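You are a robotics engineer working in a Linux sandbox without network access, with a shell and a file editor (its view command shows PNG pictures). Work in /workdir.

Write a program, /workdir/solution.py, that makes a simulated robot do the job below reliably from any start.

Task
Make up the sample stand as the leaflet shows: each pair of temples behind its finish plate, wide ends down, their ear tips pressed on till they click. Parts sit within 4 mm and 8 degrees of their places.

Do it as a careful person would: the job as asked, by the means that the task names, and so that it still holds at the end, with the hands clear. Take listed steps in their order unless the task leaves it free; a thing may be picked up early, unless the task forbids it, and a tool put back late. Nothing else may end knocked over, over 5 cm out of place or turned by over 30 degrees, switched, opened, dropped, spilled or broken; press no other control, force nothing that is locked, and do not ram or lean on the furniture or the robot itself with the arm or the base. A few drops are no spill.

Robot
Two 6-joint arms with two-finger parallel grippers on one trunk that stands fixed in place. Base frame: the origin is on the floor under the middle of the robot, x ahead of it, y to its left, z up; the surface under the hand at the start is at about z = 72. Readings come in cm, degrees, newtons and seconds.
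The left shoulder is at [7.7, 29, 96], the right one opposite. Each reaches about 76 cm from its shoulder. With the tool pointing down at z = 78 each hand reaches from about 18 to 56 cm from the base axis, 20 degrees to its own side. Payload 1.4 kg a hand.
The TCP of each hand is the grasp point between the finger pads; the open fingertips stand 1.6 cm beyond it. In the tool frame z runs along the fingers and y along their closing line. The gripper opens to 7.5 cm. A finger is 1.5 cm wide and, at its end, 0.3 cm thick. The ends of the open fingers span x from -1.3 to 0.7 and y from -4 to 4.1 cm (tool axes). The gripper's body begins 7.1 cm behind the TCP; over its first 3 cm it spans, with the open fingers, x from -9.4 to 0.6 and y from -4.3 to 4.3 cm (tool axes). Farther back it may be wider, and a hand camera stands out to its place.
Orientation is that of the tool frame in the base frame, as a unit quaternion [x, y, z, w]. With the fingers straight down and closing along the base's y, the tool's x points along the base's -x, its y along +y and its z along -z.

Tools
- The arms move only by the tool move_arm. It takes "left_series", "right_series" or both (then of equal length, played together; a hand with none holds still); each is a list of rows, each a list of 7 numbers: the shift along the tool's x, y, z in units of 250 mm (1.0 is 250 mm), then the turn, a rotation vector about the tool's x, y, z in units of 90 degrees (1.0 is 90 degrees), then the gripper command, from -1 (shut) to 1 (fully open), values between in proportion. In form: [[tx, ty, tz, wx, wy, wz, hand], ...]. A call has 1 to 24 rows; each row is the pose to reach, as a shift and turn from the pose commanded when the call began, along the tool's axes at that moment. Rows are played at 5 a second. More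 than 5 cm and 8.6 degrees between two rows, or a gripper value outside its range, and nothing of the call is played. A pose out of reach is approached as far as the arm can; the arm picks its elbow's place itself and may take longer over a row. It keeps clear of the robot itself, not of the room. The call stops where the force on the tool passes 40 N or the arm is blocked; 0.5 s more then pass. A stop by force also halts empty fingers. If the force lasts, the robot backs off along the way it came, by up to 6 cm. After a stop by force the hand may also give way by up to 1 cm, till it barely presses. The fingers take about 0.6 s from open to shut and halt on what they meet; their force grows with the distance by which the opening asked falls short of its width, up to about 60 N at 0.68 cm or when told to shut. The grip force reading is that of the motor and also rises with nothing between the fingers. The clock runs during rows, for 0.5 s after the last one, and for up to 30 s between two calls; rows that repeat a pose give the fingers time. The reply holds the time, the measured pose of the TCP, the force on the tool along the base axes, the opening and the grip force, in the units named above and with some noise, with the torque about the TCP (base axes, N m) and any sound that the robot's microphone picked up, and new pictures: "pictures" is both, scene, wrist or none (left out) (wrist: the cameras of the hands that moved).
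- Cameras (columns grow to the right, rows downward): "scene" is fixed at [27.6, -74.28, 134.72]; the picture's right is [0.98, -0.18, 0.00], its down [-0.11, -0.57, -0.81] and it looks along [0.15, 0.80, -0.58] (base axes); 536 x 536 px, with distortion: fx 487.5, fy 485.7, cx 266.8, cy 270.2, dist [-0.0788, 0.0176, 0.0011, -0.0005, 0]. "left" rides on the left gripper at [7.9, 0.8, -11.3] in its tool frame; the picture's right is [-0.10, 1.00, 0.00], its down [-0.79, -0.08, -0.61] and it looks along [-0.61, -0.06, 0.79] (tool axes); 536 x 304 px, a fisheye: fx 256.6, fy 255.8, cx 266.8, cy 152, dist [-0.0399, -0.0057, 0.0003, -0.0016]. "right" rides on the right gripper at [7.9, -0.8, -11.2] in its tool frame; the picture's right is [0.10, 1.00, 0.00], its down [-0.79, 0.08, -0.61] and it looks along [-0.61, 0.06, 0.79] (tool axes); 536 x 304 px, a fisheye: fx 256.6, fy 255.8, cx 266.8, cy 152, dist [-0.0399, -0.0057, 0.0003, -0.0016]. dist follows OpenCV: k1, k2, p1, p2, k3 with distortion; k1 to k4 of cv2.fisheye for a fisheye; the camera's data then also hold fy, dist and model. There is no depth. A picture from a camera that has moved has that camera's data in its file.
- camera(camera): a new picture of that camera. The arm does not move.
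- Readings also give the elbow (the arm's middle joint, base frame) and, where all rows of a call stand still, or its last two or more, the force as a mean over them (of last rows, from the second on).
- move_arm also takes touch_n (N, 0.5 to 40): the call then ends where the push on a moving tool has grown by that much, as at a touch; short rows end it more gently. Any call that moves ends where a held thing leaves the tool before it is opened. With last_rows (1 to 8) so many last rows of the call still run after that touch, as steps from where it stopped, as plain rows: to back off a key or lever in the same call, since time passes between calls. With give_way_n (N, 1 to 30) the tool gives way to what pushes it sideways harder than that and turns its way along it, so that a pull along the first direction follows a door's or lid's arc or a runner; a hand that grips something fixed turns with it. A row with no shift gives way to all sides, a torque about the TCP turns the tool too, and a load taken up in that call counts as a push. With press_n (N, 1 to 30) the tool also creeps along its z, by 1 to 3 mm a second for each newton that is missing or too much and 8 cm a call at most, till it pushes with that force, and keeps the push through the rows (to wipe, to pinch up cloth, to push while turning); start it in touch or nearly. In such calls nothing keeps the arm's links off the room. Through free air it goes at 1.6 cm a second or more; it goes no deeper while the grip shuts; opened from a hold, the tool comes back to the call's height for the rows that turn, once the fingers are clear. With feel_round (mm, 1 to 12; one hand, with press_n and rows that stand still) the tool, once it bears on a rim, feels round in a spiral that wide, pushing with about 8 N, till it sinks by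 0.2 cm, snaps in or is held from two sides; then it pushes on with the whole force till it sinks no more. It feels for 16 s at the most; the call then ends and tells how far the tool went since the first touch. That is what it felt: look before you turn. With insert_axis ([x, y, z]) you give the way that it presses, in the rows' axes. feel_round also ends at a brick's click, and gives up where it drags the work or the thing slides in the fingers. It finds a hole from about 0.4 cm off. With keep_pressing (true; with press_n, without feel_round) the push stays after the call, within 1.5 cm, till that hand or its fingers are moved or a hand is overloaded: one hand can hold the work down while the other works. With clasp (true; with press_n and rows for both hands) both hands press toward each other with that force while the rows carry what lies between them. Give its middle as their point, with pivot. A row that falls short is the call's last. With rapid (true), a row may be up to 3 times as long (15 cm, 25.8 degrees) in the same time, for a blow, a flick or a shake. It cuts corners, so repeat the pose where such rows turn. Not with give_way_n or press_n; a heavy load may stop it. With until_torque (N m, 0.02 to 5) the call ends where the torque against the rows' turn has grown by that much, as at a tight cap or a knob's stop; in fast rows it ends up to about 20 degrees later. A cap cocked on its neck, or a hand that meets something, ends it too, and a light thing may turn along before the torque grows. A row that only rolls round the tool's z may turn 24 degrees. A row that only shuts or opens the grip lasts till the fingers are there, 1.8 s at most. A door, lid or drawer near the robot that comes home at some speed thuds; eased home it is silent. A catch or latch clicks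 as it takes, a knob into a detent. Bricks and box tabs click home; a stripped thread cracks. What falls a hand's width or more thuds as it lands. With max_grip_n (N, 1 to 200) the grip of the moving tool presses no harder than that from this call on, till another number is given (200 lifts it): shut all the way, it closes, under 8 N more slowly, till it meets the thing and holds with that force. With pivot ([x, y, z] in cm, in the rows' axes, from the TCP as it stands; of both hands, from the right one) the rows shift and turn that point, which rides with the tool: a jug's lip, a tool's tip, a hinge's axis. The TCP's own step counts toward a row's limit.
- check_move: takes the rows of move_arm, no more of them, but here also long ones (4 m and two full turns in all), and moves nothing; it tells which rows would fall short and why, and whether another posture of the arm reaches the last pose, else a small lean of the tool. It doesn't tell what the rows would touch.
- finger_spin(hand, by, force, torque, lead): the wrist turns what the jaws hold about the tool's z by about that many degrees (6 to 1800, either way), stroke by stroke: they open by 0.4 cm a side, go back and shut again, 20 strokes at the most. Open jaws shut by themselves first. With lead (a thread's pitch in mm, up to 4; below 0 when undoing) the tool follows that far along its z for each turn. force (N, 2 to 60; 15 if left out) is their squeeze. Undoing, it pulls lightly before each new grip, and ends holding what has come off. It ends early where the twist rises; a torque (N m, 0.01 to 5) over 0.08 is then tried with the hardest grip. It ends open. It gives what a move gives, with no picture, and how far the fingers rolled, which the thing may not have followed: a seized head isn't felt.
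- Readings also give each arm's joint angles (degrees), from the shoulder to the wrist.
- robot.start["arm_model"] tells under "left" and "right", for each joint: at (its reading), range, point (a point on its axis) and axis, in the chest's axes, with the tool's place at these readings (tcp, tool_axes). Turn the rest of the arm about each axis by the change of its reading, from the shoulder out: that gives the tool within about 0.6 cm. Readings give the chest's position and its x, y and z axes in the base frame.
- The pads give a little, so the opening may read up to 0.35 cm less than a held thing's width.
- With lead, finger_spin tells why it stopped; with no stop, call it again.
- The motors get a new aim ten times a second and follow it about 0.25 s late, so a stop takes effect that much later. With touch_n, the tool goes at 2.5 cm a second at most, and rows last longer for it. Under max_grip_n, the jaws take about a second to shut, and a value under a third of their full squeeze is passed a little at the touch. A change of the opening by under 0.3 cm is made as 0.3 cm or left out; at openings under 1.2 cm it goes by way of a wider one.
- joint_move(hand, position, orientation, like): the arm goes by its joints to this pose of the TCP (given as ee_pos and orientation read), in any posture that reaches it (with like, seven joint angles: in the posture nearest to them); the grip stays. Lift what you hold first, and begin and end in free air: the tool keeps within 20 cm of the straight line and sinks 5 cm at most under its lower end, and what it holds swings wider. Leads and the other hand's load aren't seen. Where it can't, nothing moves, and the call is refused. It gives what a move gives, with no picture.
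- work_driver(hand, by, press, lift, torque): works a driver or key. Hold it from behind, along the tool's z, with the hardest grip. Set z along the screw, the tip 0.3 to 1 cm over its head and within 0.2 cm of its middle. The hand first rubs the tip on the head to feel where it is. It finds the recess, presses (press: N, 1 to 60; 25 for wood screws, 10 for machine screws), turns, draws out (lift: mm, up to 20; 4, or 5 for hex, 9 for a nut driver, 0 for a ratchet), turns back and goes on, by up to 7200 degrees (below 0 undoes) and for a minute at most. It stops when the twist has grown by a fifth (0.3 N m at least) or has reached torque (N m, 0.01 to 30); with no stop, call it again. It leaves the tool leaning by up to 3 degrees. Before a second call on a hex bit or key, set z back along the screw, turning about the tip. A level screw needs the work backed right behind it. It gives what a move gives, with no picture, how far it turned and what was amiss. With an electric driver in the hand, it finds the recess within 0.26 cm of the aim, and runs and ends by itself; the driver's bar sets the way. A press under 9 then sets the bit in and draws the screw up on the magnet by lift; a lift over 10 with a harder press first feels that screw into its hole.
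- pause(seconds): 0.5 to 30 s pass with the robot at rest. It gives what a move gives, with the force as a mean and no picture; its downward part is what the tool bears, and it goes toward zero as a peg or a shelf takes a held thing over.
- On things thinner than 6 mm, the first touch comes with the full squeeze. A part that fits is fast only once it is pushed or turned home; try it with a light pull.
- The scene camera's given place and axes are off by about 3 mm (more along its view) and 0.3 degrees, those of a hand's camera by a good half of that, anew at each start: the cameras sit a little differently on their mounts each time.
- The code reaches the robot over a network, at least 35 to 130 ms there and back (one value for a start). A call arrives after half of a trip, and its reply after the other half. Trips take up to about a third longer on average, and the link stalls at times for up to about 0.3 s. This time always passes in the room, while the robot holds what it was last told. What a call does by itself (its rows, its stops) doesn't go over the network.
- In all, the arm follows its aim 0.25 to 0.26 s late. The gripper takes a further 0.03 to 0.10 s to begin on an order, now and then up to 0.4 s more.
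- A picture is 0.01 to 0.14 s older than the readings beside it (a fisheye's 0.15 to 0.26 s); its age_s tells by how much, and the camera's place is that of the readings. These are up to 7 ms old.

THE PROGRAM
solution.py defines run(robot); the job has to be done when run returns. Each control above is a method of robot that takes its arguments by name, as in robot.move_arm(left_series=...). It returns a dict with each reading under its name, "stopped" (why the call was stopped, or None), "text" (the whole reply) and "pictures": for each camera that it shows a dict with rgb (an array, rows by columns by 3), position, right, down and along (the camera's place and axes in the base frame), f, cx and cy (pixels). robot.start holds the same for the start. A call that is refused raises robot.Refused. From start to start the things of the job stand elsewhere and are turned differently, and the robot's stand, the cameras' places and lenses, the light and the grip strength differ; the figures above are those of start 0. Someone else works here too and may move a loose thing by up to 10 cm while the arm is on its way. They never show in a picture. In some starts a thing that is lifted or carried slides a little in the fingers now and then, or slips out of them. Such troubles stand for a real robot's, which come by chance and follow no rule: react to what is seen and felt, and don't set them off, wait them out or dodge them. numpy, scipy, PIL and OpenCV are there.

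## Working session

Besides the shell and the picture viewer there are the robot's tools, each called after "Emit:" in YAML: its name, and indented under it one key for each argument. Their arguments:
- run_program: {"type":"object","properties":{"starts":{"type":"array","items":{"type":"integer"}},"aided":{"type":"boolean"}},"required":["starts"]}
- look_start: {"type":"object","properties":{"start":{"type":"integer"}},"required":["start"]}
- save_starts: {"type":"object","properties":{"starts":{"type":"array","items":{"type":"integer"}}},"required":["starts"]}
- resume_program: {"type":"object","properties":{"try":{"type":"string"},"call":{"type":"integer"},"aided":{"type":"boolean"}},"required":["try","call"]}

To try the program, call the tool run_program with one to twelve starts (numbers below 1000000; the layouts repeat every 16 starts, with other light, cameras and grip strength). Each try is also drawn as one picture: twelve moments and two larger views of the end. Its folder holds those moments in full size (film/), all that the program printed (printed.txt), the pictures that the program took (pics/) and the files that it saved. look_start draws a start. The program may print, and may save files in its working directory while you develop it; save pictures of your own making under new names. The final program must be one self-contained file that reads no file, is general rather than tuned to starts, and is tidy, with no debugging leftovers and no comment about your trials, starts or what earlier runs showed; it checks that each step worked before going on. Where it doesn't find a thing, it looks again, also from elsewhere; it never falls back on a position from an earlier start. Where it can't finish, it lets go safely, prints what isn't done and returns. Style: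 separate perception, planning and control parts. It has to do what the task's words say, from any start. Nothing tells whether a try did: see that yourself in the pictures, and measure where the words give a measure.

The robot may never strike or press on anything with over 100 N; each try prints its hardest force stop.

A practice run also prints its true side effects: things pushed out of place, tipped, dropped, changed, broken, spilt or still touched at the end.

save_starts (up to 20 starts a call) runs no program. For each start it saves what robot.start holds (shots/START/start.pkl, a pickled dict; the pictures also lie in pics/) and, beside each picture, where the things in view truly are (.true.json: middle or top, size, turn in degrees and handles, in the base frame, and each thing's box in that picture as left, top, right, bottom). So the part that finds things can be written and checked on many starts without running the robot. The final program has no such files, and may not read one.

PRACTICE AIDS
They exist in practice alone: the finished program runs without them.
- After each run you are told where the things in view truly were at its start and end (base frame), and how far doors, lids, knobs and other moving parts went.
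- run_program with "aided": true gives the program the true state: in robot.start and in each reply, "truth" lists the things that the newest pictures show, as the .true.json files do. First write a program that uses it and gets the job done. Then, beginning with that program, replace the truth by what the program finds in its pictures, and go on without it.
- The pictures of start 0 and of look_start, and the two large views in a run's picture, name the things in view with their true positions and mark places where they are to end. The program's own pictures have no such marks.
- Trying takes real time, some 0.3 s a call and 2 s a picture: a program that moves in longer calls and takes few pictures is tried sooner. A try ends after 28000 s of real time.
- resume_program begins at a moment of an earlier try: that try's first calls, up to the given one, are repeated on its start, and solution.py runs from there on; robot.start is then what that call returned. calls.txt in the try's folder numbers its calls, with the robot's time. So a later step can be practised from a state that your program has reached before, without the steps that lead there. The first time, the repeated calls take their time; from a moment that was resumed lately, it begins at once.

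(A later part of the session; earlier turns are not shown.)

```bash
cd /workdir && cat src/24_world.py src/60_job.py
```

```text
# ======================================================================================
# Perception: the things of the job
# ======================================================================================

TABLE = 72.0
FINISHES = ("gold", "nickel", "copper", "black")
TIP_FOR = dict(zip(FINISHES, ("brown", "blue", "green", "red")))
COLUMN = dict(zip(FINISHES, (-10.8, -3.6, 3.6, 10.8)))
ROW = 2.6
LOWER_TIER, UPPER_TIER = 2.8, 3.8
STAND_SIZE = (29.2, 10.4)
BEVEL = 0.15  # the stand's lowest strip lies in its own shadow
STAND_SHAPE = Prism([(-5.2, BEVEL), (5.2, BEVEL), (5.2, UPPER_TIER), (0, UPPER_TIER), (0, LOWER_TIER), (-5.2, LOWER_TIER)],
                    29.2, [[0, 1, 4, 5], [1, 2, 3, 4]])
LEAFLET_SHAPE = Prism([(0, 0), (15, 0), (15, 25.8)], 42.4, spacing=0.8, padding=1.2)
RACK_FLOOR = 1.2
TIP_DEPTH = 2.45
SWAY_LIMIT = 0.31
FIXTURE_PLAY = np.array([0.25, 0.25, 0, 0, 0, 0.8])  # seen from afar, one fixture tells little of where another is
PAD = np.array([-0.3, 0, 0.5])
EIGHT_HOLES = list(itertools.product((-4.8, -1.6, 1.6, 4.8), (-2, 2)))


class Trouble(Exception):
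    """A step did not work."""


class Gone(Trouble):
    """Fixtures are not where they were."""

    def __init__(self, fixtures):
        super().__init__(f"the {fixtures[0]} is not where it was")
        self.fixtures = fixtures


class Kind:
    """One kind of part and its rack. A part's frame is at the middle of its lower end."""

    def __init__(self, name, shape, size, colours, rack, holes, play):
        self.name, self.shape, self.colours, self.holes, self.play = name, shape, colours, holes, play
        self.width, self.thickness, self.length = size
        self.rack_size = rack
        self.facings = [np.eye(4), HALF_TURN] if isinstance(shape, Rod) else [np.eye(4)]


TEMPLE = Kind("temple", Rod([(0, 0.3, 0.1), (6.2, 0.27, 0.1), (7.3, 0.19, 0.1), (10.2, 0.18, 0.1), (10.4, 0.07, 0.05)], 5),
              (0.6, 0.2, 10.4), 2 * FINISHES, (13.35, 8.05, 3.1), EIGHT_HOLES, (0.03, 0.03, 0.01, 1.8, 0.4, 2))
TIP = Kind("ear tip", Rod([(0, 0.37, 0.27), (2.4, 0.39, 0.28), (4.2, 0.5, 0.35), (4.8, 0.49, 0.35), (5.3, 0.35, 0.25),
                           (5.55, 0.12, 0.09)], 2.5),
           (1.0, 0.7, 5.6), 2 * tuple(TIP_FOR.values()), (13.4, 8.05, 2.45), EIGHT_HOLES, (0.02, 0.02, 0.01, 0.5, 0.5, 1))
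PLATE = Kind("plate", block(4, 0.3, 3.2, spacing=0.25), (4.0, 0.3, 3.2), FINISHES, (12.5, 8.05, 1.85),
             list(itertools.product((-2.7, 2.7), (-2, 2))), (0.02, 0.02, 0.01, 0.7, 0.1, 0.4))
KINDS = (TEMPLE, TIP, PLATE)


class Fixture(Frame):
    """A thing that stands on the table: the stand, a rack or the leaflet."""

    def __init__(self, belief, name, shape, colour, kind=None):
        super().__init__(belief, np.eye(4), None, shape, colour)
        self.name, self.kind = name, kind
        self.found = self.known = False

    def __str__(self):
        return self.name


class Seat:
    """A place for a part: its pose when home, how far that lies below the mouth, and the colour that belongs there."""

    def __init__(self, kind, frame, position, depth, colour=None):
        self.kind, self.frame, self.local, self.depth, self.colour = kind, frame, pose(position), depth, colour

    @property
    def world(self):
        return self.frame.world @ self.local

    @property
    def fixture(self):
        return self.frame.lineage()[-1]


@functools.cache
def tip_seat(temple):
    return Seat(TIP, temple, (0, 0, TEMPLE.length - TIP_DEPTH), TIP_DEPTH, TIP_FOR[temple.colour])


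class Part(Frame):
    def __init__(self, belief, seat, colour):
        super().__init__(belief, seat.local, seat.frame, seat.kind.shape, colour)
        self.kind, self.seat, self.lost = seat.kind, seat, False
        belief.doubt(self, self.kind.play)

    @property
    def found(self):
        return not self.lost and all(link.found for link in self.lineage() if isinstance(link, Fixture))

    @property
    def stack(self):
        """The part, and the one that it sits on."""
        return [link for link in self.lineage() if isinstance(link, Part)]

    def __str__(self):
        return f"{self.colour} {self.kind.name}"


def upright_place(tip):
    """An ear tip's pose on a temple that stands straight in its slot."""
    return tip.parent.seat.world @ tip.seat.local


def sway(tip):
    """How far an ear tip's middle lies behind its place, as its temple leans in the slot."""
    return apply(inverse(upright_place(tip)) @ tip.world, TIP.length / 2 * Z)[1]


@functools.cache
def solids_at(tenths):
    return [Solid(piece) for piece in gripper_pieces(tenths / 10)]


def gripper_solids(opening):
    return solids_at(round(10 * opening))


class World:
    """What is known of the arms, the stand, the racks and the parts."""

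    def __init__(self):
        self.belief = belief = Belief()
        self.tools, self.cameras, self.greys, self.seen_from = {}, {}, {}, {}
        for side in SIDES:
            tool = self.tools[side] = ToolFrame(belief, side, Frame(belief, np.eye(4)))
            tool.shape = OpenFingers()
            self.cameras[side] = Frame(belief, CAMERA_MOUNT[side], tool)
            belief.doubt(tool.parent, (2, 0.7, 1, 0, 0, 0))
            belief.doubt(tool, (0.8, 1.3, 1.3, 3.5, 1.5, 2.3))
            belief.doubt(self.cameras[side], [0.16] * 6)
        for tool in self.tools.values():
            self.read_joints(tool.side, np.array([5, 25, 85, 70, 90, 0.0]))
            tcp = np.tile(tool.world[:3, 3], (3, 1))
            belief.observe(belief.sensitivity(tool, None, tcp, np.eye(3)), np.zeros(3), 0.6)
        self.stand = Fixture(belief, "stand", STAND_SHAPE, "tan")
        self.leaflet = Fixture(belief, "leaflet", LEAFLET_SHAPE, "white")
        self.racks = {kind: Fixture(belief, kind.name + " rack", block(*kind.rack_size, foot=0.04), "grey", kind) for kind in KINDS}
        self.fixtures = [self.stand, *self.racks.values(), self.leaflet]
        self.seats = [Seat(kind, rack, (x, y, RACK_FLOOR), kind.rack_size[2] - RACK_FLOOR)
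                      for kind, rack in self.racks.items() for x, y in kind.holes]
        colours = itertools.chain(*(kind.colours for kind in KINDS))
        self.parts = [Part(belief, seat, colour) for seat, colour in zip(self.seats, colours)]
        for finish, x in COLUMN.items():
            self.seats += [Seat(TEMPLE, self.stand, (x + offset, ROW, 2.0), UPPER_TIER - 2.0, finish) for offset in (-1.6, 1.6)]
            self.seats.append(Seat(PLATE, self.stand, (x, -ROW, 2.0), LOWER_TIER - 2.0, finish))
        self.slots = Frame(belief, np.eye(4), self.stand)
        self.focus = self.stand  # the fixture that is being worked at

    @property
    def things(self):
        """The fixtures and parts whose places are known."""
        return [thing for thing in self.fixtures + self.parts if thing.found]

    def part_in(self, seat):
        return next((part for part in self.parts if part.seat is seat), None)

    def free_seats(self, kind):
        return [seat for seat in self.seats if seat.kind is kind and not self.part_in(seat)]

    def contents(self, fixture):
        return [part for part in self.parts if fixture in part.lineage()]

    def read_joints(self, side, joints):
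        self.tools[side].joints = joints
        self.tools[side].correct(np.zeros(6))

    def joints_to(self, side, place):
        """The joint readings at which the tool truly has this pose, or None."""
        tool = self.tools[side]
        joints = joints_for(side, inverse(tool.parent.world) @ place)
        return None if joints is None else joints - tool.offsets

    def tool_at(self, side, joints):
        tool = self.tools[side]
        return tool.parent.world @ forward(side, joints + tool.offsets)

    def screens(self, camera):
        """Everything that can hide an edge: owner, pose, solids and margin."""
        screens = [(thing, thing.world, thing.shape.solids, 0.08) for thing in self.things]
        for side, tool in self.tools.items():
            own = side == camera
            screens.append((tool, tool.world, gripper_solids(tool.opening)[:7 if own else None], 0.12 if own else 0.4))
        return screens

    def pixels(self, picture, points):
        return picture.project(apply(inverse(self.cameras[picture.name].world), points))

    def in_sight(self, picture, points, margin, but=()):
        """Which points the picture shows, if anything but the given owners can hide them."""
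        shown = picture.inside(self.pixels(picture, points))
        for owner, place, solids, _ in self.screens(picture.name):
            if owner not in but:
                local = apply(inverse(place), np.vstack([self.cameras[picture.name].world[:3, 3], points[shown]]))
                shown[shown] = ~np.any([solid.hides(local[0], local[1:], margin) for solid in solids], 0)
        return shown

    def colours_at(self, picture, points):
        return picture.at(self.pixels(picture, points)[:, None])[:, 0] if len(points) else np.zeros((0, 3))

    def balance(self, picture):
        """Takes the table's grey as the measure of the picture's colours."""
        points = np.array(list(itertools.product(np.arange(32, 72, 1.5), np.arange(-30, 33, 1.5), [TABLE])))
        picture.grey = self.greys.get(picture.name, picture.grey)
        colours = self.colours_at(picture, points[self.in_sight(picture, points, 0.4)])
        greyish = colours[(np.abs(colours) < (0.5, 0.12, 0.12)).all(1)]
        if len(greyish) > 15:
            picture.grey = self.greys[picture.name] = picture.grey + np.median(greyish, 0)

    def receive(self, side, data):
        """Makes a picture ready for fitting, and allows for the arms' travel since the last one."""
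        picture = Picture(side, data)
        self.read_joints(side, joints_for(side, picture.stated_pose @ inverse(CAMERA_MOUNT[side])))
        for tool in self.tools.values():
            travel = np.abs(tool.joints - self.seen_from.get(tool.side, tool.joints)).max()
            self.seen_from[tool.side] = tool.joints
            self.belief.doubt(tool, [min(0.03 + min(0.2 * travel, 0.04) + 0.008 * travel, 0.3)] * 6)
            self.belief.doubt(tool.parent, [min(0.01 + 0.003 * travel, 0.12)] * 3 + [0] * 3)
        self.balance(picture)
        return picture

    def fit(self, picture, frames, widths=(22, 5), screens=None):
        """Fits frames to a picture. Gives the support for each one in view."""
        gained, support = 0, {}
        for widest in widths:
            error, gained, support = self.belief.match(picture, self.cameras[picture.name], frames,
                                                       self.screens(picture.name) if screens is None else screens, widest)
            self.belief.correct(error)
        self.belief.covariance -= gained
        return support

    def calibrate_mount(self, picture):
        """Finds how the camera sits on its hand from the open fingers."""
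        self.fit(picture, [self.tools[picture.name]], (12, 3), [])

    def landmarks(self):
        """The stand, the racks, and the parts that stand in them without much play."""
        fixtures = [fixture for fixture in self.fixtures if fixture.found and fixture is not self.leaflet]
        return fixtures + [part for part in self.parts if part.kind is not TEMPLE and part.parent in fixtures and part.parent.known]

    def open_slots(self, picture):
        """The mouths of the stand's empty temple slots that a picture shows in full."""
        mouths = [seat.local[:3, 3] + seat.depth * Z for seat in self.free_seats(TEMPLE) if seat.frame is self.stand]
        return Dashes([mouth for mouth in mouths if self.stand.known and self.in_sight(
            picture, apply(self.stand.world, mouth + np.outer(np.linspace(-0.7, 0.7, 7), X)), 0.2, [self.stand]).all()])

    def amiss(self, picture, support, least):
        """The fixtures near by that a picture bears out less than that; the one being worked at has to fit better."""
        eye = self.cameras[picture.name].world[:3, 3]
        return [fixture for fixture in self.fixtures if fixture in support and support[fixture].count > 70
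                and min(support[fixture].mean, support[fixture].weakest + 0.15) < least + 0.1 * (fixture is self.focus)
                and np.linalg.norm(fixture.world[:3, 3] - eye) < 38]

    def track(self, picture, subjects=(), widths=(22, 5)):
        """Fits landmarks and subjects to a picture and gives their support.

        A poor fit is tried again with more leeway. Where that fails too, nothing is taken from the picture.
        """
        belief = self.belief
        for fixture in self.fixtures:
            if fixture is not self.focus:
                belief.keep_doubt(fixture, self.focus, FIXTURE_PLAY)
        self.slots.shape = self.open_slots(picture)
        frames = list(dict.fromkeys([*self.landmarks(), self.slots, *subjects]))
        before = belief.snapshot()
        support = self.fit(picture, frames, widths)
        for leeway in (1, 2.5):
            poor, best = self.amiss(picture, support, 0.28), belief.snapshot()
            if not poor:
                break
            belief.restore(before)
            belief.doubt(self.tools[picture.name], [0.4 * leeway] * 6)
            for fixture in poor:
                belief.doubt(fixture, 2 * leeway * FIXTURE_PLAY)
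            wider = self.fit(picture, frames, (35, 10, 3))
            if backing(wider) > 1.1 * backing(support):
                support = wider
            else:
                belief.restore(best)
        gone = self.amiss(picture, support, 0.15)
        if gone:
            belief.restore(before)
            raise Gone(gone)
        return support

    def loosen(self, fixture):
        """Allows for a fixture having been nudged."""
        self.belief.doubt(fixture, (0.06, 0.06, 0, 0, 0, 0.2))

    def expect_changes_at(self, seat):
        """Allows for what may have happened around a seat since it was last seen. Gives the parts there."""
        self.focus = seat.fixture
        self.loosen(seat.fixture)
        near = [part for part in self.contents(seat.fixture) if np.linalg.norm((part.world - seat.world)[:2, 3]) < (11 if seat.kind is TIP else 5.8)]
        for part in near:
            self.stand_in(part, part.seat, turn_of(part.local) / 2)
        return sorted(near, key=lambda part: np.linalg.norm((part.world - seat.world)[:2, 3]))

    def take_into(self, part, tool):
        """Has a part ride with a hand, midway between the fingers that have shut on it."""
        self.belief.doubt(part, part.kind.play)
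        self.belief.reparent(part, tool)
        part.seat = None
        self.centre_between_fingers(part)

    def centre_between_fingers(self, part):
        tool = part.parent
        point = apply(part.world, [apply(inverse(part.local), PAD)[2] * Z])
        gap = -apply(inverse(tool.world), point)[:, 1]
        self.belief.observe(self.belief.sensitivity(part, tool, point, tool.world[None, :3, 1]), gap, 0.05)

    def rest_on(self, part, seat):
        """Takes in that a held part's foot has come down on the rim of a seat."""
        foot = part.world[None, :3, 3]
        gap = seat.depth - 0.03 - apply(inverse(seat.world), foot)[:, 2]
        self.belief.observe(self.belief.sensitivity(part, seat.frame, foot, Z[None]), gap, 0.06)

    def settle_into(self, part, seat):
        """Takes a part to stand in a seat from now on, leaning as it was last seen."""
        rotation = seat.frame.world[:3, :3].T @ part.world[:3, :3]
        lean = turn_of(rotation @ about(2, 180 * (rotation[0, 0] < 0)))
        limit = 2 * np.array(part.kind.play[3:])
        self.stand_in(part, seat, np.clip(lean, -limit, limit))

    def stand_in(self, part, seat, lean=(0, 0, 0)):
        """Takes a part to stand in a seat, with all the play that it has there."""
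        part.local, part.parent, part.seat = seat.local @ pose(rotation=turn(lean)), seat.frame, seat
        self.belief.forget(part, part.kind.play)

# ======================================================================================
# The job
# ======================================================================================

STEPS = [(TEMPLE, FINISHES[:2]), (TEMPLE, FINISHES[2:]), (TIP, FINISHES[:2]), (TIP, FINISHES[2:]), (PLATE, FINISHES)]
# Points of the table to look at in turn, each with the hand of its side.
OVERVIEWS = [(50, 8), (50, -6), (46, 28), (46, -22), (62, 2), (60, -22), (34, -18), (58, 30), (36, 22), (62, -4), (40, 2)]
ATTEMPTS = 14
REVIEWS = 8


class Job:
    def __init__(self, robot):
        self.robot, self.world = robot, World()
        self.hands = {side: Hand(robot, self.world, side) for side in SIDES}
        for side, hand in self.hands.items():
            hand.other = self.hands[OTHER[side]]
        self.calibrated = set()
        self.seen_by = {fixture: set() for fixture in self.world.fixtures}
        self.random = np.random.default_rng(0)

    @property
    def linked(self):
        """Whether both hands have seen the same thing, so that each knows where the other's finds lie."""
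        return any(len(self.seen_by[fixture]) == 2 for fixture in self.world.fixtures[:-1])

    @property
    def laden(self):
        return next((hand for hand in self.hands.values() if hand.load), None)

    def view(self, side, target, distance, swing=0):
        """A picture of a point from above; None if the hand can't get there."""
        hand = self.hands[side]
        joints = viewpoint(Room(self.world, side, alone=True), target, distance, swing)
        if joints is None:
            return None
        if not hand.load and hand.arm.opening < 7.5:
            hand.arm.set_opening(7.5)
        hand.travel(joints)
        picture = hand.picture()
        if side not in self.calibrated:
            self.world.calibrate_mount(picture)
            self.calibrated.add(side)
        if self.linked:
            self.world.track(picture, widths=(22, 8, 3))
        return picture

    def survey(self):
        """Finds the stand, the racks and the leaflet, from ever other places."""
        world = self.world
        for lap, (x, y) in itertools.product(range(3), OVERVIEWS):
            if self.linked and all(fixture.found for fixture in world.fixtures[:-1 if lap else None]):
                return
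            side, linked = "left" if y > 0 else "right", self.linked
            aside = self.random.uniform(-4, 4, 2) * lap
            picture = self.view(side, np.r_[aside + (x, y), TABLE], 40 - 2 * lap, self.random.uniform(-15, 15) * lap)
            for fixture in world.fixtures if picture else ():
                if not (fixture.found and linked) and locate(world, picture, fixture):
                    self.seen_by[fixture].add(side)
        raise Trouble("not found: " + ", ".join(str(fixture) for fixture in world.fixtures if not fixture.found))

    def inspect(self, rack):
        """Looks at a rack from close by, till its parts' colours are clear."""
        side = min(SIDES, key=lambda side: np.linalg.norm(shoulder(side) - rack.world[:3, 3]))
        for farther, swing in itertools.product((0, 5), (0, 25, -25)):
            picture = self.view(side, rack.world[:3, 3] + 3 * Z, 20 + 0.8 * rack.kind.length + farther, swing)
            if picture and name_colours(self.world, picture, rack):
                return
        rack.found = False
        raise Trouble(f"the parts in the {rack} can't be made out")

    def get_bearings(self):
        world = self.world
        self.survey()
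        for rack in world.racks.values():
            if not rack.known:
                self.inspect(rack)
                rack.known = True
        if not world.stand.known:
            for side in SIDES:
                self.view(side, world.stand.world[:3, 3] + 3 * Z, 25)
            world.stand.known = True

    def recover(self, attempt):
        """Gets both hands clear after a step that failed, and drops what may have been learnt wrongly."""
        world = self.world
        lost = not all(fixture.found for fixture in world.fixtures[:-1])
        for hand in self.hands.values():
            with contextlib.suppress(Trouble, self.robot.Refused):
                hand.get_clear(12 if lost else 4)
                if attempt % 3 == 2 and not hand.load:
                    hand.travel(PARK[hand.side])
            world.belief.doubt(hand.tool, [0.4] * 6)
            if hand.load:
                hand.load.local = inverse(hand.grasp.tool)
                world.belief.forget(hand.load, [0.06] * 3 + [0.7] * 3)
        for part in world.parts:
            if part.seat:
                world.stand_in(part, part.seat)

    def persist(self, action):
        """Does something, and tries again from clear of the work where it fails."""
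        for attempt in range(ATTEMPTS):
            try:
                if attempt:
                    self.recover(attempt)
                self.get_bearings()
                return action(attempt)
            except (Trouble, self.robot.Refused) as trouble:
                print("Trying again:", trouble)
                for fixture in getattr(trouble, "fixtures", ()):
                    fixture.found = False
        raise Trouble("too many attempts failed")

    def face_stand(self, attempt):
        """Turns the empty stand on the spot, if its front could not be reached later on."""
        for _ in range(3):
            way = not plates_reachable(self.world) and stand_turn(self.world)
            if not way:
                return
            self.hands[way[0]].slide_stand(*way[1:])
            self.get_bearings()

    def put_down(self, hand, seat):
        """Puts a held part into its seat, or on its way there; with no seat, into any free one."""
        way = destination(self.world, hand.load, hand.grasp, seat)
        if not way:
            raise Trouble(f"the {hand.load} can't be put down as it is held")
        Fitting(hand, *way).run()

    def fill(self, seat, attempt):
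        """Brings the right part into a seat. A part that keeps failing to go in is gripped anew."""
        world = self.world
        if self.laden and attempt % 5 == 4:
            self.put_down(self.laden, None)
        for _ in range(4):
            hand = self.laden
            if not hand and world.part_in(seat):
                return
            if not hand:
                picks = picks_for(world, seat)
                if not picks:
                    raise Trouble(f"no {seat.colour} {seat.kind.name} can be brought to its place")
                _, part, grasp = min(picks, key=lambda pick: pick[0] + 0.5 * attempt * self.random.random())
                hand = self.hands[grasp.side]
                hand.pick(part, grasp)
            self.put_down(hand, seat)
        raise Trouble(f"the {seat.colour} {seat.kind.name} does not get to its place")

    def seats_for(self, kind, finishes):
        """The seats of one step, those farthest from the rack first."""
        world = self.world
        if kind is TIP:
            seats = [tip_seat(world.part_in(seat)) for seat in self.seats_for(TEMPLE, finishes)]
        else:
            seats = [seat for seat in world.seats if seat.kind is kind and seat.colour in finishes]
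        return sorted(seats, key=lambda seat: -np.linalg.norm((seat.world - world.racks[kind].world)[:2, 3]))

    def look_over(self, seat):
        """Looks at the parts around a seat of the stand with both hands' cameras. Gives the best support for each."""
        world, stand = self.world, self.world.stand.world
        points = apply(seat.world, np.outer(np.linspace(2, 13, 8), Z))
        rival, parts, support = points[0] + 20 * stand[:3, 1], world.expect_changes_at(seat), {}
        for hand in self.hands.values():
            hand.vantages.clear()
            if hand.watch_from(hand.vantage_on(points, [part for part in parts if part.stack[-1].seat is seat], rival, stand[:3, 0])):
                for part, found in world.track(hand.picture(), parts).items():
                    support[part] = max(support.get(part, 0), found.mean)
        return support

    def review(self, seat, attempt):
        """Looks at a finished temple, and straightens it if it leans too far in its slot. Tells whether it stood well."""
        tip = self.world.part_in(tip_seat(self.world.part_in(seat)))
        self.look_over(seat)
        options = abs(sway(tip)) > SWAY_LIMIT and cages_for(self.world, tip)
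        if options:
            _, cage = min(options, key=lambda option: option[0] + 0.5 * attempt * self.random.random())
            self.hands[cage.side].straighten(tip, cage)
        return not options

    def make_up(self):
        for hand in self.hands.values():
            hand.arm.anchor()
        self.persist(self.face_stand)
        for kind, finishes in STEPS:
            for seat in self.seats_for(kind, finishes):
                self.persist(functools.partial(self.fill, seat))
        for _ in range(REVIEWS):
            if all([self.persist(functools.partial(self.review, seat)) for seat in self.seats_for(TEMPLE, FINISHES)]):
                return

    def not_done(self):
        """The seats that are still empty."""
        world = self.world
        seats = [seat for seat in world.seats if seat.colour]
        seats += [tip_seat(part) for part in world.parts if part.kind is TEMPLE]
        return [seat for seat in seats if not world.part_in(seat)]

    def withdraw(self):
        """Puts away what a hand still holds, and gets both hands clear of the work."""
        with contextlib.suppress(Trouble):
            self.persist(lambda attempt: self.laden and self.put_down(self.laden, None))
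        for hand in sorted(self.hands.values(), key=lambda hand: not hand.load):
            with contextlib.suppress(Trouble, self.robot.Refused):
                if hand.load:
                    hand.set_aside()
                hand.get_clear(4)
                hand.travel(PARK[hand.side])


def run(robot):
    job = Job(robot)
    try:
        job.make_up()
    except Trouble as trouble:
        print("Giving up:", trouble)
        print("Not done:", ", ".join(f"{seat.colour} {seat.kind.name}" for seat in job.not_done()))
    job.withdraw()
```

```bash
cd /workdir && cat src/40_control.py src/50_hand.py
```

```text
# ======================================================================================
# Control
# ======================================================================================

# Friction makes a moving joint trail its aim, and weight makes it sag. A joint stays put under a
# short pulse of its aim up to a threshold (first row: downward in angle), and follows a share of the rest.
LAG = np.array([0.38, 0.2, 0.39, 0.68, 0.75, 0.63])
LAG_PER_LEVER = np.array([0, 0.027, 0.015, 0.02, 0, 0])
SAG = np.array([0, 0.05, 0.05, 0, 0, 0])
PULSE_THRESHOLD = np.array([[1.45, 1.8, 1.85, 1.9, 0.75, 1.25], [1.45, 1.35, 1.3, 1.4, 0.9, 1.3]])  # in lags
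PULSE_SHARE = np.array([0.27, 0.65, 0.8, 0.65, 0.27, 0.37])
SMALLEST_STEP = np.array([0.1, 0.3, 0.15, 0.15, 0.05, 0.08])
LARGEST_PULSE = np.array([0.4, 0.9, 0.8, 0.8, 0.45, 0.5])
STEP_SCATTER = np.array([0.13, 0.22, 0.14, 0.14, 0.05, 0.09])
STIFFNESS = np.radians([80, 80, 80, 10, 10, 10])  # N m for each degree


class Arm:
    """Moves one arm in joint angles, making up for its friction."""

    def __init__(self, robot, world, side):
        self.robot, self.world, self.side = robot, world, side
        self.tool = world.tools[side]
        self.threshold = PULSE_THRESHOLD.copy()
        self.opening = 7.5
        self.sounds = []
        self.take_in(robot.start)
        self.aim = self.tool.joints

    @property
    def joints(self):
        return self.tool.joints

    def take_in(self, reply):
        side = self.side
        self.sounds.append(str(reply.get("heard", "")))
        read = pose(reply[side + "_ee_pos"], Rotation.from_quat(reply[side + "_orientation"]).as_matrix())
        joints = np.delete(reply[side + "_joint angles"], 2)
        tool = forward(side, joints)
        gap = np.r_[read[:3, 3] - tool[:3, 3], turn_of(read @ inverse(tool))]
        weights = np.array([60] * 3 + [12] * 3)
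        model = np.vstack([weights[:, None] * jacobian(side, joints, tool[:3, 3]), 20 * np.eye(6)])
        self.world.read_joints(side, joints + np.linalg.lstsq(model, np.r_[weights * gap, np.zeros(6)], rcond=None)[0])
        self.tool.opening = max(reply[side + "_grip_width"], 0)

    def lag(self, joints):
        """How far each joint trails its aim; friction grows with the weight that a joint bears."""
        levers = np.degrees(jacobian(self.side, joints, forward(self.side, joints)[:3, 3])[2])
        return LAG + LAG_PER_LEVER * np.abs(levers)

    def anchor(self):
        """Commands the pose that the arm has, so that its aim is known."""
        self.aim = np.clip(self.joints, JOINT_RANGE[:, 0] + 1, JOINT_RANGE[:, 1] - 1)
        place = forward(self.side, self.aim)
        self.take_in(self.robot.joint_move(hand=self.side, position=place[:3, 3].tolist(),
                                           orientation=Rotation.from_matrix(place[:3, :3]).as_quat().tolist()))

    def play(self, aims, retreat=True):
        """Sends rows of joint aims, putting in more where they lie too far apart. Retreats where it falls short."""
        rows, last, start = [], self.aim, self.joints
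        for aim in np.clip(aims, JOINT_RANGE[:, 0] - (0, 0, 5, 0, 0, 0), JOINT_RANGE[:, 1]):
            move = inverse(forward(self.side, last)) @ forward(self.side, aim)
            count = int(max(np.linalg.norm(move[:3, 3]) / 4.7, np.linalg.norm(turn_of(move)) / 8.2)) + 1
            rows += list(np.linspace(last, aim, count + 1)[1:])
            last = aim
        batches = np.array_split(rows, int(np.ceil(len(rows) / 24)))
        for batch in batches:
            back = inverse(forward(self.side, self.aim))
            moves = [back @ forward(self.side, aim) for aim in batch]
            series = [np.r_[move[:3, 3] / 25, turn_of(move) / 90, self.opening / 3.75 - 1].tolist() for move in moves]
            reply = self.robot.move_arm(**{self.side + "_series": series})
            self.take_in(reply)
            self.aim = batch[-1]
            if reply["stopped"] or "out of reach" in reply["text"]:
                self.aim = self.joints
                if retreat and not reply["stopped"]:
                    reached = np.abs(np.array(rows) - self.joints).max(1).argmin()
                    self.play([start, *rows[:reached]][::-1][:8], retreat=False)
                raise Trouble(reply["stopped"] or f"the {self.side} arm fell short")
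        if np.abs(np.array(rows)[:, 0] - start[0]).max() < LAG[0] / 2:
            self.tool.correct(np.r_[start[0] - self.joints[0], np.zeros(5)])  # the first motor only moved within its backlash

    def follow(self, legs, speed=3.8):
        """Moves along legs of joint way points, speed cm a row at most, and comes to rest at the end of each."""
        path = [self.joints]
        for leg in legs:
            path += list(paced(self.side, np.array([path[-1], *leg]), speed))
        aims, resting, way = [], path[0].copy(), np.zeros(6)
        for joints in path[1:]:
            lag = self.lag(joints)
            moved = np.abs(joints - resting) > 0.2 * lag
            way = np.where(moved, np.sign(joints - resting), way)
            resting = np.where(moved, joints, resting)
            aims.append(joints + way * lag - SAG)
        self.play(aims + [aims[-1]] * 2 + [path[-1] - SAG])

    def step(self, change):
        """A small move: held aims for the joints that go far, pulses for the others."""
        start, way, lag = self.joints, np.sign(change), self.lag(self.joints)
        far = np.abs(change) > LARGEST_PULSE
        index = (way > 0).astype(int), np.arange(6)
        held = change + way * lag
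        pulse = way * lag * self.threshold[index] + change / PULSE_SHARE
        rows = [0 * change, np.where(far, held, pulse)] + [np.where(far, held, change)] * (3 if far.any() else 0) + [change]
        self.play(start - SAG + rows)
        missed = way * (change - (self.joints - start))
        self.threshold[index] += np.where(far, 0, np.clip(0.4 * missed / PULSE_SHARE, -0.2, 0.2) / lag)
        self.threshold = np.clip(self.threshold, 0.7 * PULSE_THRESHOLD, 1.35 * PULSE_THRESHOLD)

    def home_in(self, goal, scale, tries=6):
        """Steps until scale @ (goal - joints) is under 1 in size. Gives that size."""
        for attempt in range(tries + 1):
            gap = scale @ (goal - self.joints)
            if np.linalg.norm(gap) < 1 or attempt == tries:
                break
            change = best_step(scale, gap)
            if not change.any():
                break
            self.step(change)
        return np.linalg.norm(gap)

    def rest(self, rows=2):
        self.play([self.joints - SAG] * rows)

    def set_opening(self, opening, rows=3):
        self.opening = opening
        self.rest(rows if opening else 6)

    def press(self, point, loads):
        """Pushes at a point with one load after another: force (N), then torque (N m)."""
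        start, lag = self.joints, self.lag(self.joints)
        levers = jacobian(self.side, start + self.tool.offsets, apply(inverse(self.tool.parent.world), point))
        levers[:3] = np.degrees(levers[:3]) / 100
        wind_ups = np.asarray(loads) @ levers / STIFFNESS
        with contextlib.suppress(Trouble):  # a long wind-up ends the call as a blocked arm
            self.play(start - SAG + wind_ups + np.clip(2 * wind_ups, -lag, lag))
        self.rest()


def paced(side, points, speed):
    """Rows of joint angles through way points. They start and stop gently, so that the arm does not swing."""
    places = [forward(side, q) for q in points]
    moves = [inverse(a) @ b for a, b in zip(places, places[1:])]
    lengths = [max(np.linalg.norm(move[:3, 3]), np.linalg.norm(turn_of(move)) / 1.9, np.abs(change).max() / 2.5) + 1e-6
               for move, change in zip(moves, np.diff(points, axis=0))]
    along = np.r_[0, np.cumsum(lengths)]
    pace = np.convolve(np.ones(int(np.ceil(along[-1] / speed))), (0.7, 1, 1, 0.7))
    stations = np.cumsum(pace) / pace.sum() * along[-1]
    return np.column_stack([np.interp(stations, along, angles) for angles in points.T])


def best_step(scale, gap):
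    """The joint step that is expected to leave the least of a scaled gap; few joints scatter less."""
    best, least = np.zeros(6), gap @ gap
    for chosen in itertools.product((False, True), repeat=6):
        chosen = np.array(chosen)
        columns = scale[:, chosen]
        change = np.zeros(6)
        change[chosen] = np.linalg.solve(columns.T @ columns + 0.05 * np.eye(chosen.sum()), columns.T @ gap)
        change = np.sign(change) * np.maximum(np.abs(change), SMALLEST_STEP)
        scatter = chosen * (0.6 * STEP_SCATTER + 0.1 * np.minimum(np.abs(change), 1))
        cost = ((gap - scale @ change) ** 2).sum() + ((scale * scatter) ** 2).sum()
        if cost < least:
            best, least = change, cost
    return best


# ======================================================================================
# Control: what a hand can do
# ======================================================================================

HOVER = 0.45
PRESSES = (14, 18, 22)
WIGGLE = [(1.2 * np.cos(k), 1.2 * np.sin(k), -min(2 + k / 2, 5, 12 - k / 2), 0, 0, 0.15 * np.sin(1.7 * k)) for k in range(22)]
SLIDE = np.array([0.15, 0.03, 0.15, 0.5, 3, 1])


class Hand:
    """An arm with its gripper and camera, steered by what the cameras see."""

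    def __init__(self, robot, world, side):
        self.robot, self.world, self.side = robot, world, side
        self.arm, self.tool = Arm(robot, world, side), world.tools[side]
        self.other = self.load = self.grasp = None
        self.vantages = []  # from where it has watched the other hand's present load

    def picture(self):
        """A picture taken with the arm at rest."""
        eye = (forward(self.side, self.arm.joints) @ CAMERA_MOUNT[self.side])[:3, 3]
        for _ in range(4):
            data = self.robot.camera(camera=self.side)["pictures"][self.side]
            drift, eye = np.linalg.norm(data["position"] - eye), np.array(data["position"])
            if drift < 0.075:
                break
            self.robot.pause(seconds=0.5)
        return self.world.receive(self.side, data)

    def look(self, *subjects, picture=None):
        """Improves the belief with a picture. Gives the support for the first subject, if that is in view."""
        try:
            return self.world.track(picture or self.picture(), subjects).get(subjects[0])
        except Gone:
            self.world.belief.doubt(self.tool, [0.5] * 6)
            return self.world.track(self.picture(), subjects, (30, 10, 3)).get(subjects[0])

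    def expect(self, part, *others, picture=None):
        support = self.look(part, *others, picture=picture)
        if support and support.count >= 15 and support.mean < 0.1:
            raise Trouble(f"the {part} is not to be seen where it should be")

    def joints_to(self, place):
        joints = self.world.joints_to(self.side, place)
        if joint_room(joints) < 0.5:
            raise Trouble(f"the {self.side} hand does not reach that far")
        return joints

    def way_to(self, joints):
        room, opening = Room(self.world, self.side), self.tool.opening
        alone = Room(self.world, self.side, alone=True).clearance(joints, opening, self.load)
        if room.clearance(joints, opening, self.load) < min(alone, 2.4) - 0.01:
            return None
        return route(room, self.arm.joints, joints, opening, self.load)

    def travel(self, joints):
        """Goes to joint angles through free air; the other hand makes room if it has to."""
        way = self.way_to(joints)
        if not way and not self.other.load:
            self.other.arm.follow(self.other.way_to(PARK[self.other.side]) or [[self.other.arm.joints]])
            way = self.way_to(joints)
        if not way:
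            raise Trouble(f"the {self.side} hand has no free way")
        self.arm.follow(way)

    def line(self, place, speed=1.2):
        way = line_to(self.world, self.side, self.tool.world, place)
        if not way:
            raise Trouble(f"the {self.side} hand does not reach that far")
        self.arm.follow([way], speed)

    def motions(self, joints, point):
        """How a degree at each joint shifts a point of the tool and turns the tool."""
        joints = joints + self.tool.offsets
        return jacobian(self.side, joints, apply(forward(self.side, joints), point))

    def settle(self, place, point, within, axes=np.eye(3), tries=4):
        """Brings the tool to a pose, so that a point of it is within the given distances of its own, along axes."""
        joints = self.joints_to(place)
        motions = self.motions(joints, point)
        motions[:3] = axes.T @ motions[:3]
        self.arm.home_in(joints, motions / np.array([[*within, 2, 2, 2.5]]).T, tries)

    def back_off(self, height):
        """Rises straight up, as far as that is free and within reach."""
        room, opening = Room(self.world, self.side), self.tool.opening
        room.floor = TABLE
        least = min(room.clearance(self.arm.joints, opening), 0.5) - 0.2
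        for rise in np.arange(height, 0, -1):
            way = line_to(self.world, self.side, self.tool.world, raised(self.tool.world, rise))
            if way and joint_room(way[-1]) > 3 and all(room.clearance(joints, opening) > least for joints in way):
                return self.arm.follow([way], 1.5)

    def get_clear(self, height):
        """Opens fingers that should hold nothing, and rises."""
        if self.grasp and not self.load and self.arm.opening < self.grasp.opening:
            self.arm.set_opening(self.grasp.opening)
        self.back_off(height)
        self.arm.anchor()

    def come_down(self, place, grasp, subjects):
        """Brings the open fingers from above to a pose, which is a function of what is seen of the subjects."""
        self.grasp = grasp
        self.arm.set_opening(grasp.opening)
        self.travel(self.joints_to(raised(place(), grasp.depth + 1.2)))
        self.expect(*subjects)
        self.settle(raised(place(), grasp.depth + 0.9), PAD, (0.15, 0.15, 0.5))
        self.expect(*subjects)
        self.line(place())
        self.expect(*subjects)

    def pick(self, part, grasp):
        """Takes a part out of its seat."""
        seat = part.seat
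        self.come_down(lambda: part.world @ grasp.tool, grasp, [part, *self.world.expect_changes_at(seat)])
        for _ in range(4):
            miss = np.abs(apply(inverse(part.world), apply(self.tool.world, PAD)) - apply(grasp.tool, PAD))
            if (miss < (0.15, 0.15, 0.22)).all():
                break
            self.settle(part.world @ grasp.tool, PAD, (0.08, 0.08, 0.15))
            self.expect(part)
        self.arm.set_opening(0)
        if not self.grips(grasp):
            self.arm.set_opening(grasp.opening)
            raise Trouble(f"the fingers missed the {part}")
        self.load = part
        self.world.take_into(part, self.tool)
        self.other.vantages.clear()
        self.line(raised(self.tool.world, seat.depth + 2.1), 1)
        self.world.loosen(seat.fixture)
        self.allow_for_slide(1)
        self.expect(part)

    def straighten(self, tip, cage):
        """Brings a leaning ear tip back to its place, by closing the fingers loosely round it."""
        offset = inverse(upright_place(tip)) @ resting_place(tip) @ cage.tool
        subjects = [tip, *self.world.expect_changes_at(tip.seat)]

        def place():
            return upright_place(tip) @ offset

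        self.come_down(place, cage, subjects)
        for _ in range(4):
            if abs(apply(inverse(self.tool.world) @ place(), PAD)[1]) < 0.05:
                break
            self.settle(place(), PAD, (0.3, 0.04, 0.3), place()[:3, :3])
            self.expect(*subjects)
        with contextlib.suppress(Trouble):  # a tip that slips off the fingers ends the call
            self.arm.set_opening(cage.span)
        self.arm.set_opening(cage.opening)
        self.world.stand_in(tip.parent, tip.parent.seat)
        self.line(raised(self.tool.world, cage.depth + 1.2))

    def grips(self, grasp):
        return max(grasp.span - 0.4, 0.04) < self.tool.opening < grasp.span + 0.3

    def check_grip(self):
        if not self.grips(self.grasp):
            raise Trouble(f"the {self.lose_load()} has left the fingers")

    def lose_load(self):
        part, self.load = self.load, None
        part.local, part.parent, part.lost = part.world, None, True
        return part

    def set_aside(self):
        """Lets go of the held part on a free spot of the table."""
        joints = spot_on_table(Room(self.world, self.side, alone=True), self.load)
        if joints is None:
            raise Trouble(f"there is no room for the {self.load}")
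        self.travel(joints)
        self.arm.set_opening(self.grasp.opening)
        self.lose_load()

    def allow_for_slide(self, share):
        self.check_grip()
        self.world.belief.doubt_about(self.load, self.tool.world @ pose(PAD), share * SLIDE)

    def vantage_on(self, points, subjects, rival, row):
        """Joint angles from which its camera sees points from another side than a rival eye, or None."""
        return vantage(Room(self.world, self.side), points, subjects, rival, row, self.vantages)

    def watch_from(self, joints):
        """Goes to a vantage. Tells whether it got there."""
        if self.arm.opening < 7.5:
            self.arm.set_opening(7.5)
        way = joints is not None and self.way_to(joints)
        if way:
            self.arm.follow(way)
            self.vantages.append(self.world.cameras[self.side].world[:3, 3])
        return bool(way)

    def let_go(self, seat):
        self.arm.set_opening(self.grasp.opening)
        self.world.settle_into(self.load, seat)
        self.load = None
        self.world.loosen(seat.fixture)

    def leave(self, part):
        """Rises from a part that it has let go, and makes sure that this stays."""
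        self.line(raised(self.tool.world, self.grasp.depth + 1.2))
        self.expect(*part.stack)

    def slide_stand(self, grip, path):
        """Takes the empty stand by its upper tier and slides it through poses."""
        stand = self.world.stand
        self.arm.set_opening(7.5)
        self.travel(self.joints_to(raised(stand.world @ grip, 4)))
        self.look(stand)
        self.line(raised(stand.world @ grip, 1.5))
        self.look(stand)
        self.line(stand.world @ grip, 0.7)
        self.settle(stand.world @ grip, PAD, (0.3, 0.3, 0.15))
        try:
            self.arm.set_opening(0)
            if abs(self.tool.opening - 2 * ROW) > 0.5:
                raise Trouble("the fingers missed the stand")
            self.arm.follow([[self.joints_to(place @ grip) for place in path[1:]]], 1.5)
        finally:
            self.arm.set_opening(7.5)
            stand.found = stand.known = False
        self.back_off(16)


class Fitting:
    """Puts a held part into a seat, watched by both hands' cameras."""

    def __init__(self, hand, seat, facing):
        self.hand, self.seat, self.facing = hand, seat, facing
        self.world, self.arm, self.part = hand.world, hand.arm, hand.load
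        self.temple = seat.frame if isinstance(seat.frame, Part) else None
        self.neighbours, self.watched = [], False

    def above(self, height, offset=(0, 0)):
        """The tool's pose with the part upright and its foot at a height over the mouth."""
        foot = apply(self.seat.world, (*offset, self.seat.depth + height))
        return pose(foot, self.seat.fixture.world[:3, :3]) @ self.facing @ inverse(self.part.local)

    @property
    def foot(self):
        """Where the part's foot is, from the middle of the mouth."""
        return apply(inverse(self.seat.world), self.part.world[:3, 3]) - self.seat.depth * Z

    def call_watcher(self):
        """Has the other hand come and watch the seat. For a temple, and after a miss, it first looks from elsewhere."""
        seat, other, world = self.seat, self.hand.other, self.world
        heights = np.linspace(-2.5, 3, 8) if self.temple else np.linspace(0.2, 3, 6)
        points = apply(seat.world, np.outer(seat.depth + heights, Z))
        vantage_across = functools.partial(other.vantage_on, points, [self.part, self.temple], row=seat.world[:3, 0])
        self.neighbours = world.expect_changes_at(seat)
        self.hand.allow_for_slide(1)
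        joints = vantage_across(world.cameras[self.hand.side].world[:3, 3])
        if joints is not None and (self.temple or other.vantages):
            world.fit(self.hand.picture(), [self.part])
            if other.watch_from(vantage_across((world.tool_at(other.side, joints) @ CAMERA_MOUNT[other.side])[:3, 3])):
                other.look(self.part, *self.neighbours)
        self.watched = other.watch_from(joints)
        if self.watched and self.temple:
            other.look(self.part, *self.neighbours)

    def look(self):
        """Looks with both cameras; the part may have slid a little."""
        self.hand.allow_for_slide(0.1)
        picture = self.hand.picture()
        self.world.fit(picture, [self.part])
        if self.watched:
            self.hand.other.look(self.part, *self.neighbours)
        self.hand.expect(self.part, *self.neighbours, picture=picture)

    def run(self):
        hand = self.hand
        hand.travel(hand.joints_to(self.above(2)))
        self.call_watcher()
        self.look()
        for scatter in (0, 0.04, 0.1):
            hand.line(self.above(HOVER + 0.4))
            self.look()
            self.hover(self.world.belief.random.normal(0, scatter, 2))
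            if self.dip():
                break
            if self.foot[2] < -0.6:
                raise Trouble(f"the {self.part} went past its place")
            hand.line(raised(hand.tool.world, 0.8 - self.foot[2]))
            if self.temple:
                self.world.stand_in(self.temple, self.temple.seat)
                self.look()
        else:
            raise Trouble(f"the {self.part} did not go in")
        if self.temple:
            self.press_on()
        else:
            self.push_home()
        hand.let_go(self.seat)
        hand.leave(self.part)

    def hover(self, offset):
        """Comes to rest over the mouth, so that lowering the shoulder alone leads into it."""
        for attempt in range(9):
            goal = self.hand.joints_to(self.above(-0.05, offset))
            motions = self.hand.motions(goal, self.part.local[:3, 3])
            goal[1] += HOVER / motions[2, 1]
            motions[:2] -= np.outer(motions[:2, 1] / motions[2, 1], motions[2])
            scale = motions / np.array([[0.06, 0.06, 0.3] + [1.5 if self.part.kind is PLATE else 2.5] * 3]).T
            if np.linalg.norm(scale @ (goal - self.arm.joints)) < 1.35 + 0.12 * attempt:
                return
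            self.arm.home_in(goal, scale)
            self.look()

    def dip(self):
        """Lowers the shoulder, and wiggles a plate that stays on the rim. Tells whether the foot went into the mouth."""
        rate = self.hand.motions(self.arm.joints, self.part.local[:3, 3])[2, 1]
        for beyond in (0.75, 1.0, 1.2):
            self.arm.follow([[self.arm.joints - np.eye(6)[1] * (self.foot[2] + beyond) / rate]])
            if self.foot[2] < -0.55:
                break
        if self.part.kind is PLATE and self.foot[2] > -0.45:
            self.arm.press(self.part.world[:3, 3], WIGGLE)
        if self.temple:
            self.world.belief.doubt(self.temple, (0, 0, 0, 1, 0.3, 0))
        self.look()
        if self.foot[2] < -0.35:
            return self.temple or np.linalg.norm(self.foot[:2]) < 0.3
        if not self.temple:
            self.world.rest_on(self.part, self.seat)
        return False

    def push_home(self):
        for beyond in (0.1, 0.6, 1.0):
            self.hand.line(self.above(-self.seat.depth - beyond), 0.7)
            self.look()
            if self.foot[2] < min(0.3 + 0.3 * beyond - self.seat.depth, -0.5):
                return
        raise Trouble(f"the {self.part} does not go home")

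    def upright(self, rise):
        """The tool's pose with the held ear tip at a height over its place on an upright temple."""
        return raised(self.temple.seat.world @ self.seat.local @ self.facing @ inverse(self.part.local), rise)

    def press_on(self):
        """Brings the temple upright by the held ear tip, and presses that on till it clicks."""
        hand, temple, tip = self.hand, self.temple, self.part
        self.arm.sounds.clear()
        hand.line(raised(hand.tool.world, min(-1.1 - self.foot[2], 0)), 0.6)
        hand.line(self.upright(0.5), 0.5)
        hand.settle(self.upright(0.4), tip.local[:3, 3], (0.1, 0.1, 0.3), tries=3)
        hand.line(self.upright(-1.1), 0.5)
        if (hand.tool.world - self.upright(0))[2, 3] < -0.5:
            raise Trouble(f"the {tip} went past its temple")
        for force in PRESSES:
            if "snap" not in "".join(self.arm.sounds):
                self.arm.press(temple.world[:3, 3], np.outer((0.3, 0.6, 1, 1, 1, 0.6, 0.2), (0, 0, -force, 0, 0, 0)))
        if "snap" not in "".join(self.arm.sounds):
            raise Trouble(f"the {tip} did not click")
```

```bash
cd /workdir && cat t57.py t58.py && (timeout 500 python t58.py a 2>&1 | tail -60)
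```

```text
"""T-e per placement: t57.py tag nmax runs"""
from off import *
import collections
tag=sys.argv[1]
for name in sys.argv[3:]:
    out=[];t0=time.process_time()
    for n,W,pic,subj,r,last,T0 in replay(name,int(sys.argv[2])):
        if not isinstance(r,dict): out.append(dict(n=n,gone=str(r)));continue
        if not subj or not isinstance(subj[0],Part): continue
        p=subj[0];e=err(last,p,W);held=p.seat is None
        rec=dict(n=n,cam=pic.name,name=str(p),held=held,own=held and p.parent.side==pic.name,e=None if e is None else 10*e@W.stand.world[:3,:3],pos=apply(inverse(W.stand.world),p.world[:3,3]),
                 sup=r[p].mean if p in r else None,foc=(r[W.focus].mean,r[W.focus].weakest) if W.focus in r else None,slots=(r[W.slots].mean,r[W.slots].count) if W.slots in r else None)
        if held and p.kind is TIP and len(subj)>1:
            t=min(subj[1:],key=lambda t:np.linalg.norm((t.world-p.world)[:2,3]));te=err(last,t,W)
            rec['te']=None if te is None else 10*te@W.stand.world[:3,:3]
        out.append(rec)
    pickle.dump(out,open('dev/te_%s_%s.pkl'%(tag,name),'wb'));print(name,'cpu',round(time.process_time()-t0))
import pickle,glob,sys,numpy as np,re
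np.set_printoptions(precision=1,suppress=True,linewidth=200)
for f in sorted(glob.glob('dev/te_%s_*'%sys.argv[1])):
    R=pickle.load(open(f,'rb'));G=[];name=f.split('_',2)[2][:-4]
    old={}
    for l in open('runs/%s/dev.txt'%name):
        m=re.match(r'  (\d+) ([lr]) .*T-e \[([^\]]*)\]',l)
        if m: old[int(m[1]),m[2]]=np.array(m[3].split(),float)
    for r in R:
        if 'gone' in r: print('  gone',r['n'],r['gone']);continue
        if r['own'] and abs(r['pos'][1])<4 and r['e'] is not None and np.abs(r['e']).max()<15:
            if not G or G[-1][0]!=r['name'] or r["n"]-G[-1][2]>14: G.append([r['name'],r['n'],r['n'],[],[]])
            G[-1][2]=r['n'];G[-1][3].append(r['e']);G[-1][4].append(old.get((r['n'],r['cam'][0]),np.full(3,np.nan)))
    N=np.array([np.median(g[3],0) for g in G]);O=np.array([np.nanmedian(g[4],0) for g in G])
    print(name[-2:],len(G),'rms new',np.sqrt((N**2).mean(0)),'old',np.sqrt(np.nanmean(O**2,0)),' '.join('| %s %d %s(%s)'%(g[0][:2]+g[0].split()[1][:2],g[1],a,b) for g,a,b in zip(G,N,O) if np.abs(a[:2]).max()>1.6))
/workdir/t58.py:15: RuntimeWarning: Mean of empty slice.
  print(name[-2:],len(G),'rms new',np.sqrt((N**2).mean(0)),'old',np.sqrt(np.nanmean(O**2,0)),' '.join('| %s %d %s(%s)'%(g[0][:2]+g[0].split()[1][:2],g[1],a,b) for g,a,b in zip(G,N,O) if np.abs(a[:2]).max()>1.6))
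numpy/_core/_methods.py:144: RuntimeWarning: invalid value encountered in scalar divide
  ret = ret.dtype.type(ret / rcount)
/workdir/t58.py:15: RuntimeWarning: Mean of empty slice
  print(name[-2:],len(G),'rms new',np.sqrt((N**2).mean(0)),'old',np.sqrt(np.nanmean(O**2,0)),' '.join('| %s %d %s(%s)'%(g[0][:2]+g[0].split()[1][:2],g[1],a,b) for g,a,b in zip(G,N,O) if np.abs(a[:2]).max()>1.6))
80 6 rms new [0.4 0.7 0.6] old [2.4 1.8 0.7] 
81 16 rms new [0.6 0.7 0.7] old [1.2 1.1 0.7] 
  gone 1057 the plate rack is not where it was
  gone 1061 the plate rack is not where it was
  gone 1066 the plate rack is not where it was
85 16 rms new [0.3 0.6 0.9] old [0.6 0.8 0.9] 
86 0 rms new nan old nan 
87 17 rms new [0.5 1.2 0.6] old [1.  0.9 2.2] | brea 704 [-0.2  2.3 -0.7]([-0.4  0.9 -0.7]) | gopl 1058 [-0.5  1.7 -0.6]([-0.7  0.2 -0.6]) | blpl 1183 [-0.6 -2.6  0.7]([-0.2 -1.1  0.9])
  gone 973 the plate rack is not where it was
  gone 979 the plate rack is not where it was
88 17 rms new [0.6 0.9 3.6] old [0.5 1.  1.2] | brea 578 [ -0.8  -2.4 -13.9]([ 0.1 -1.7 -1.8])
91 14 rms new [0.6 0.5 0.7] old [0.7 0.6 0.7] 
  gone 814 the plate rack is not where it was
  gone 816 the plate rack is not where it was
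92 7 rms new [0.5 0.9 1.1] old [0.5 0.9 1.1] 
93 11 rms new [0.6 1.2 0.8] old [0.6 1.2 1. ] | brea 355 [-0.5 -2.5  0.4]([-0.3 -2.2  0.7])
95 0 rms new nan old nan 
```

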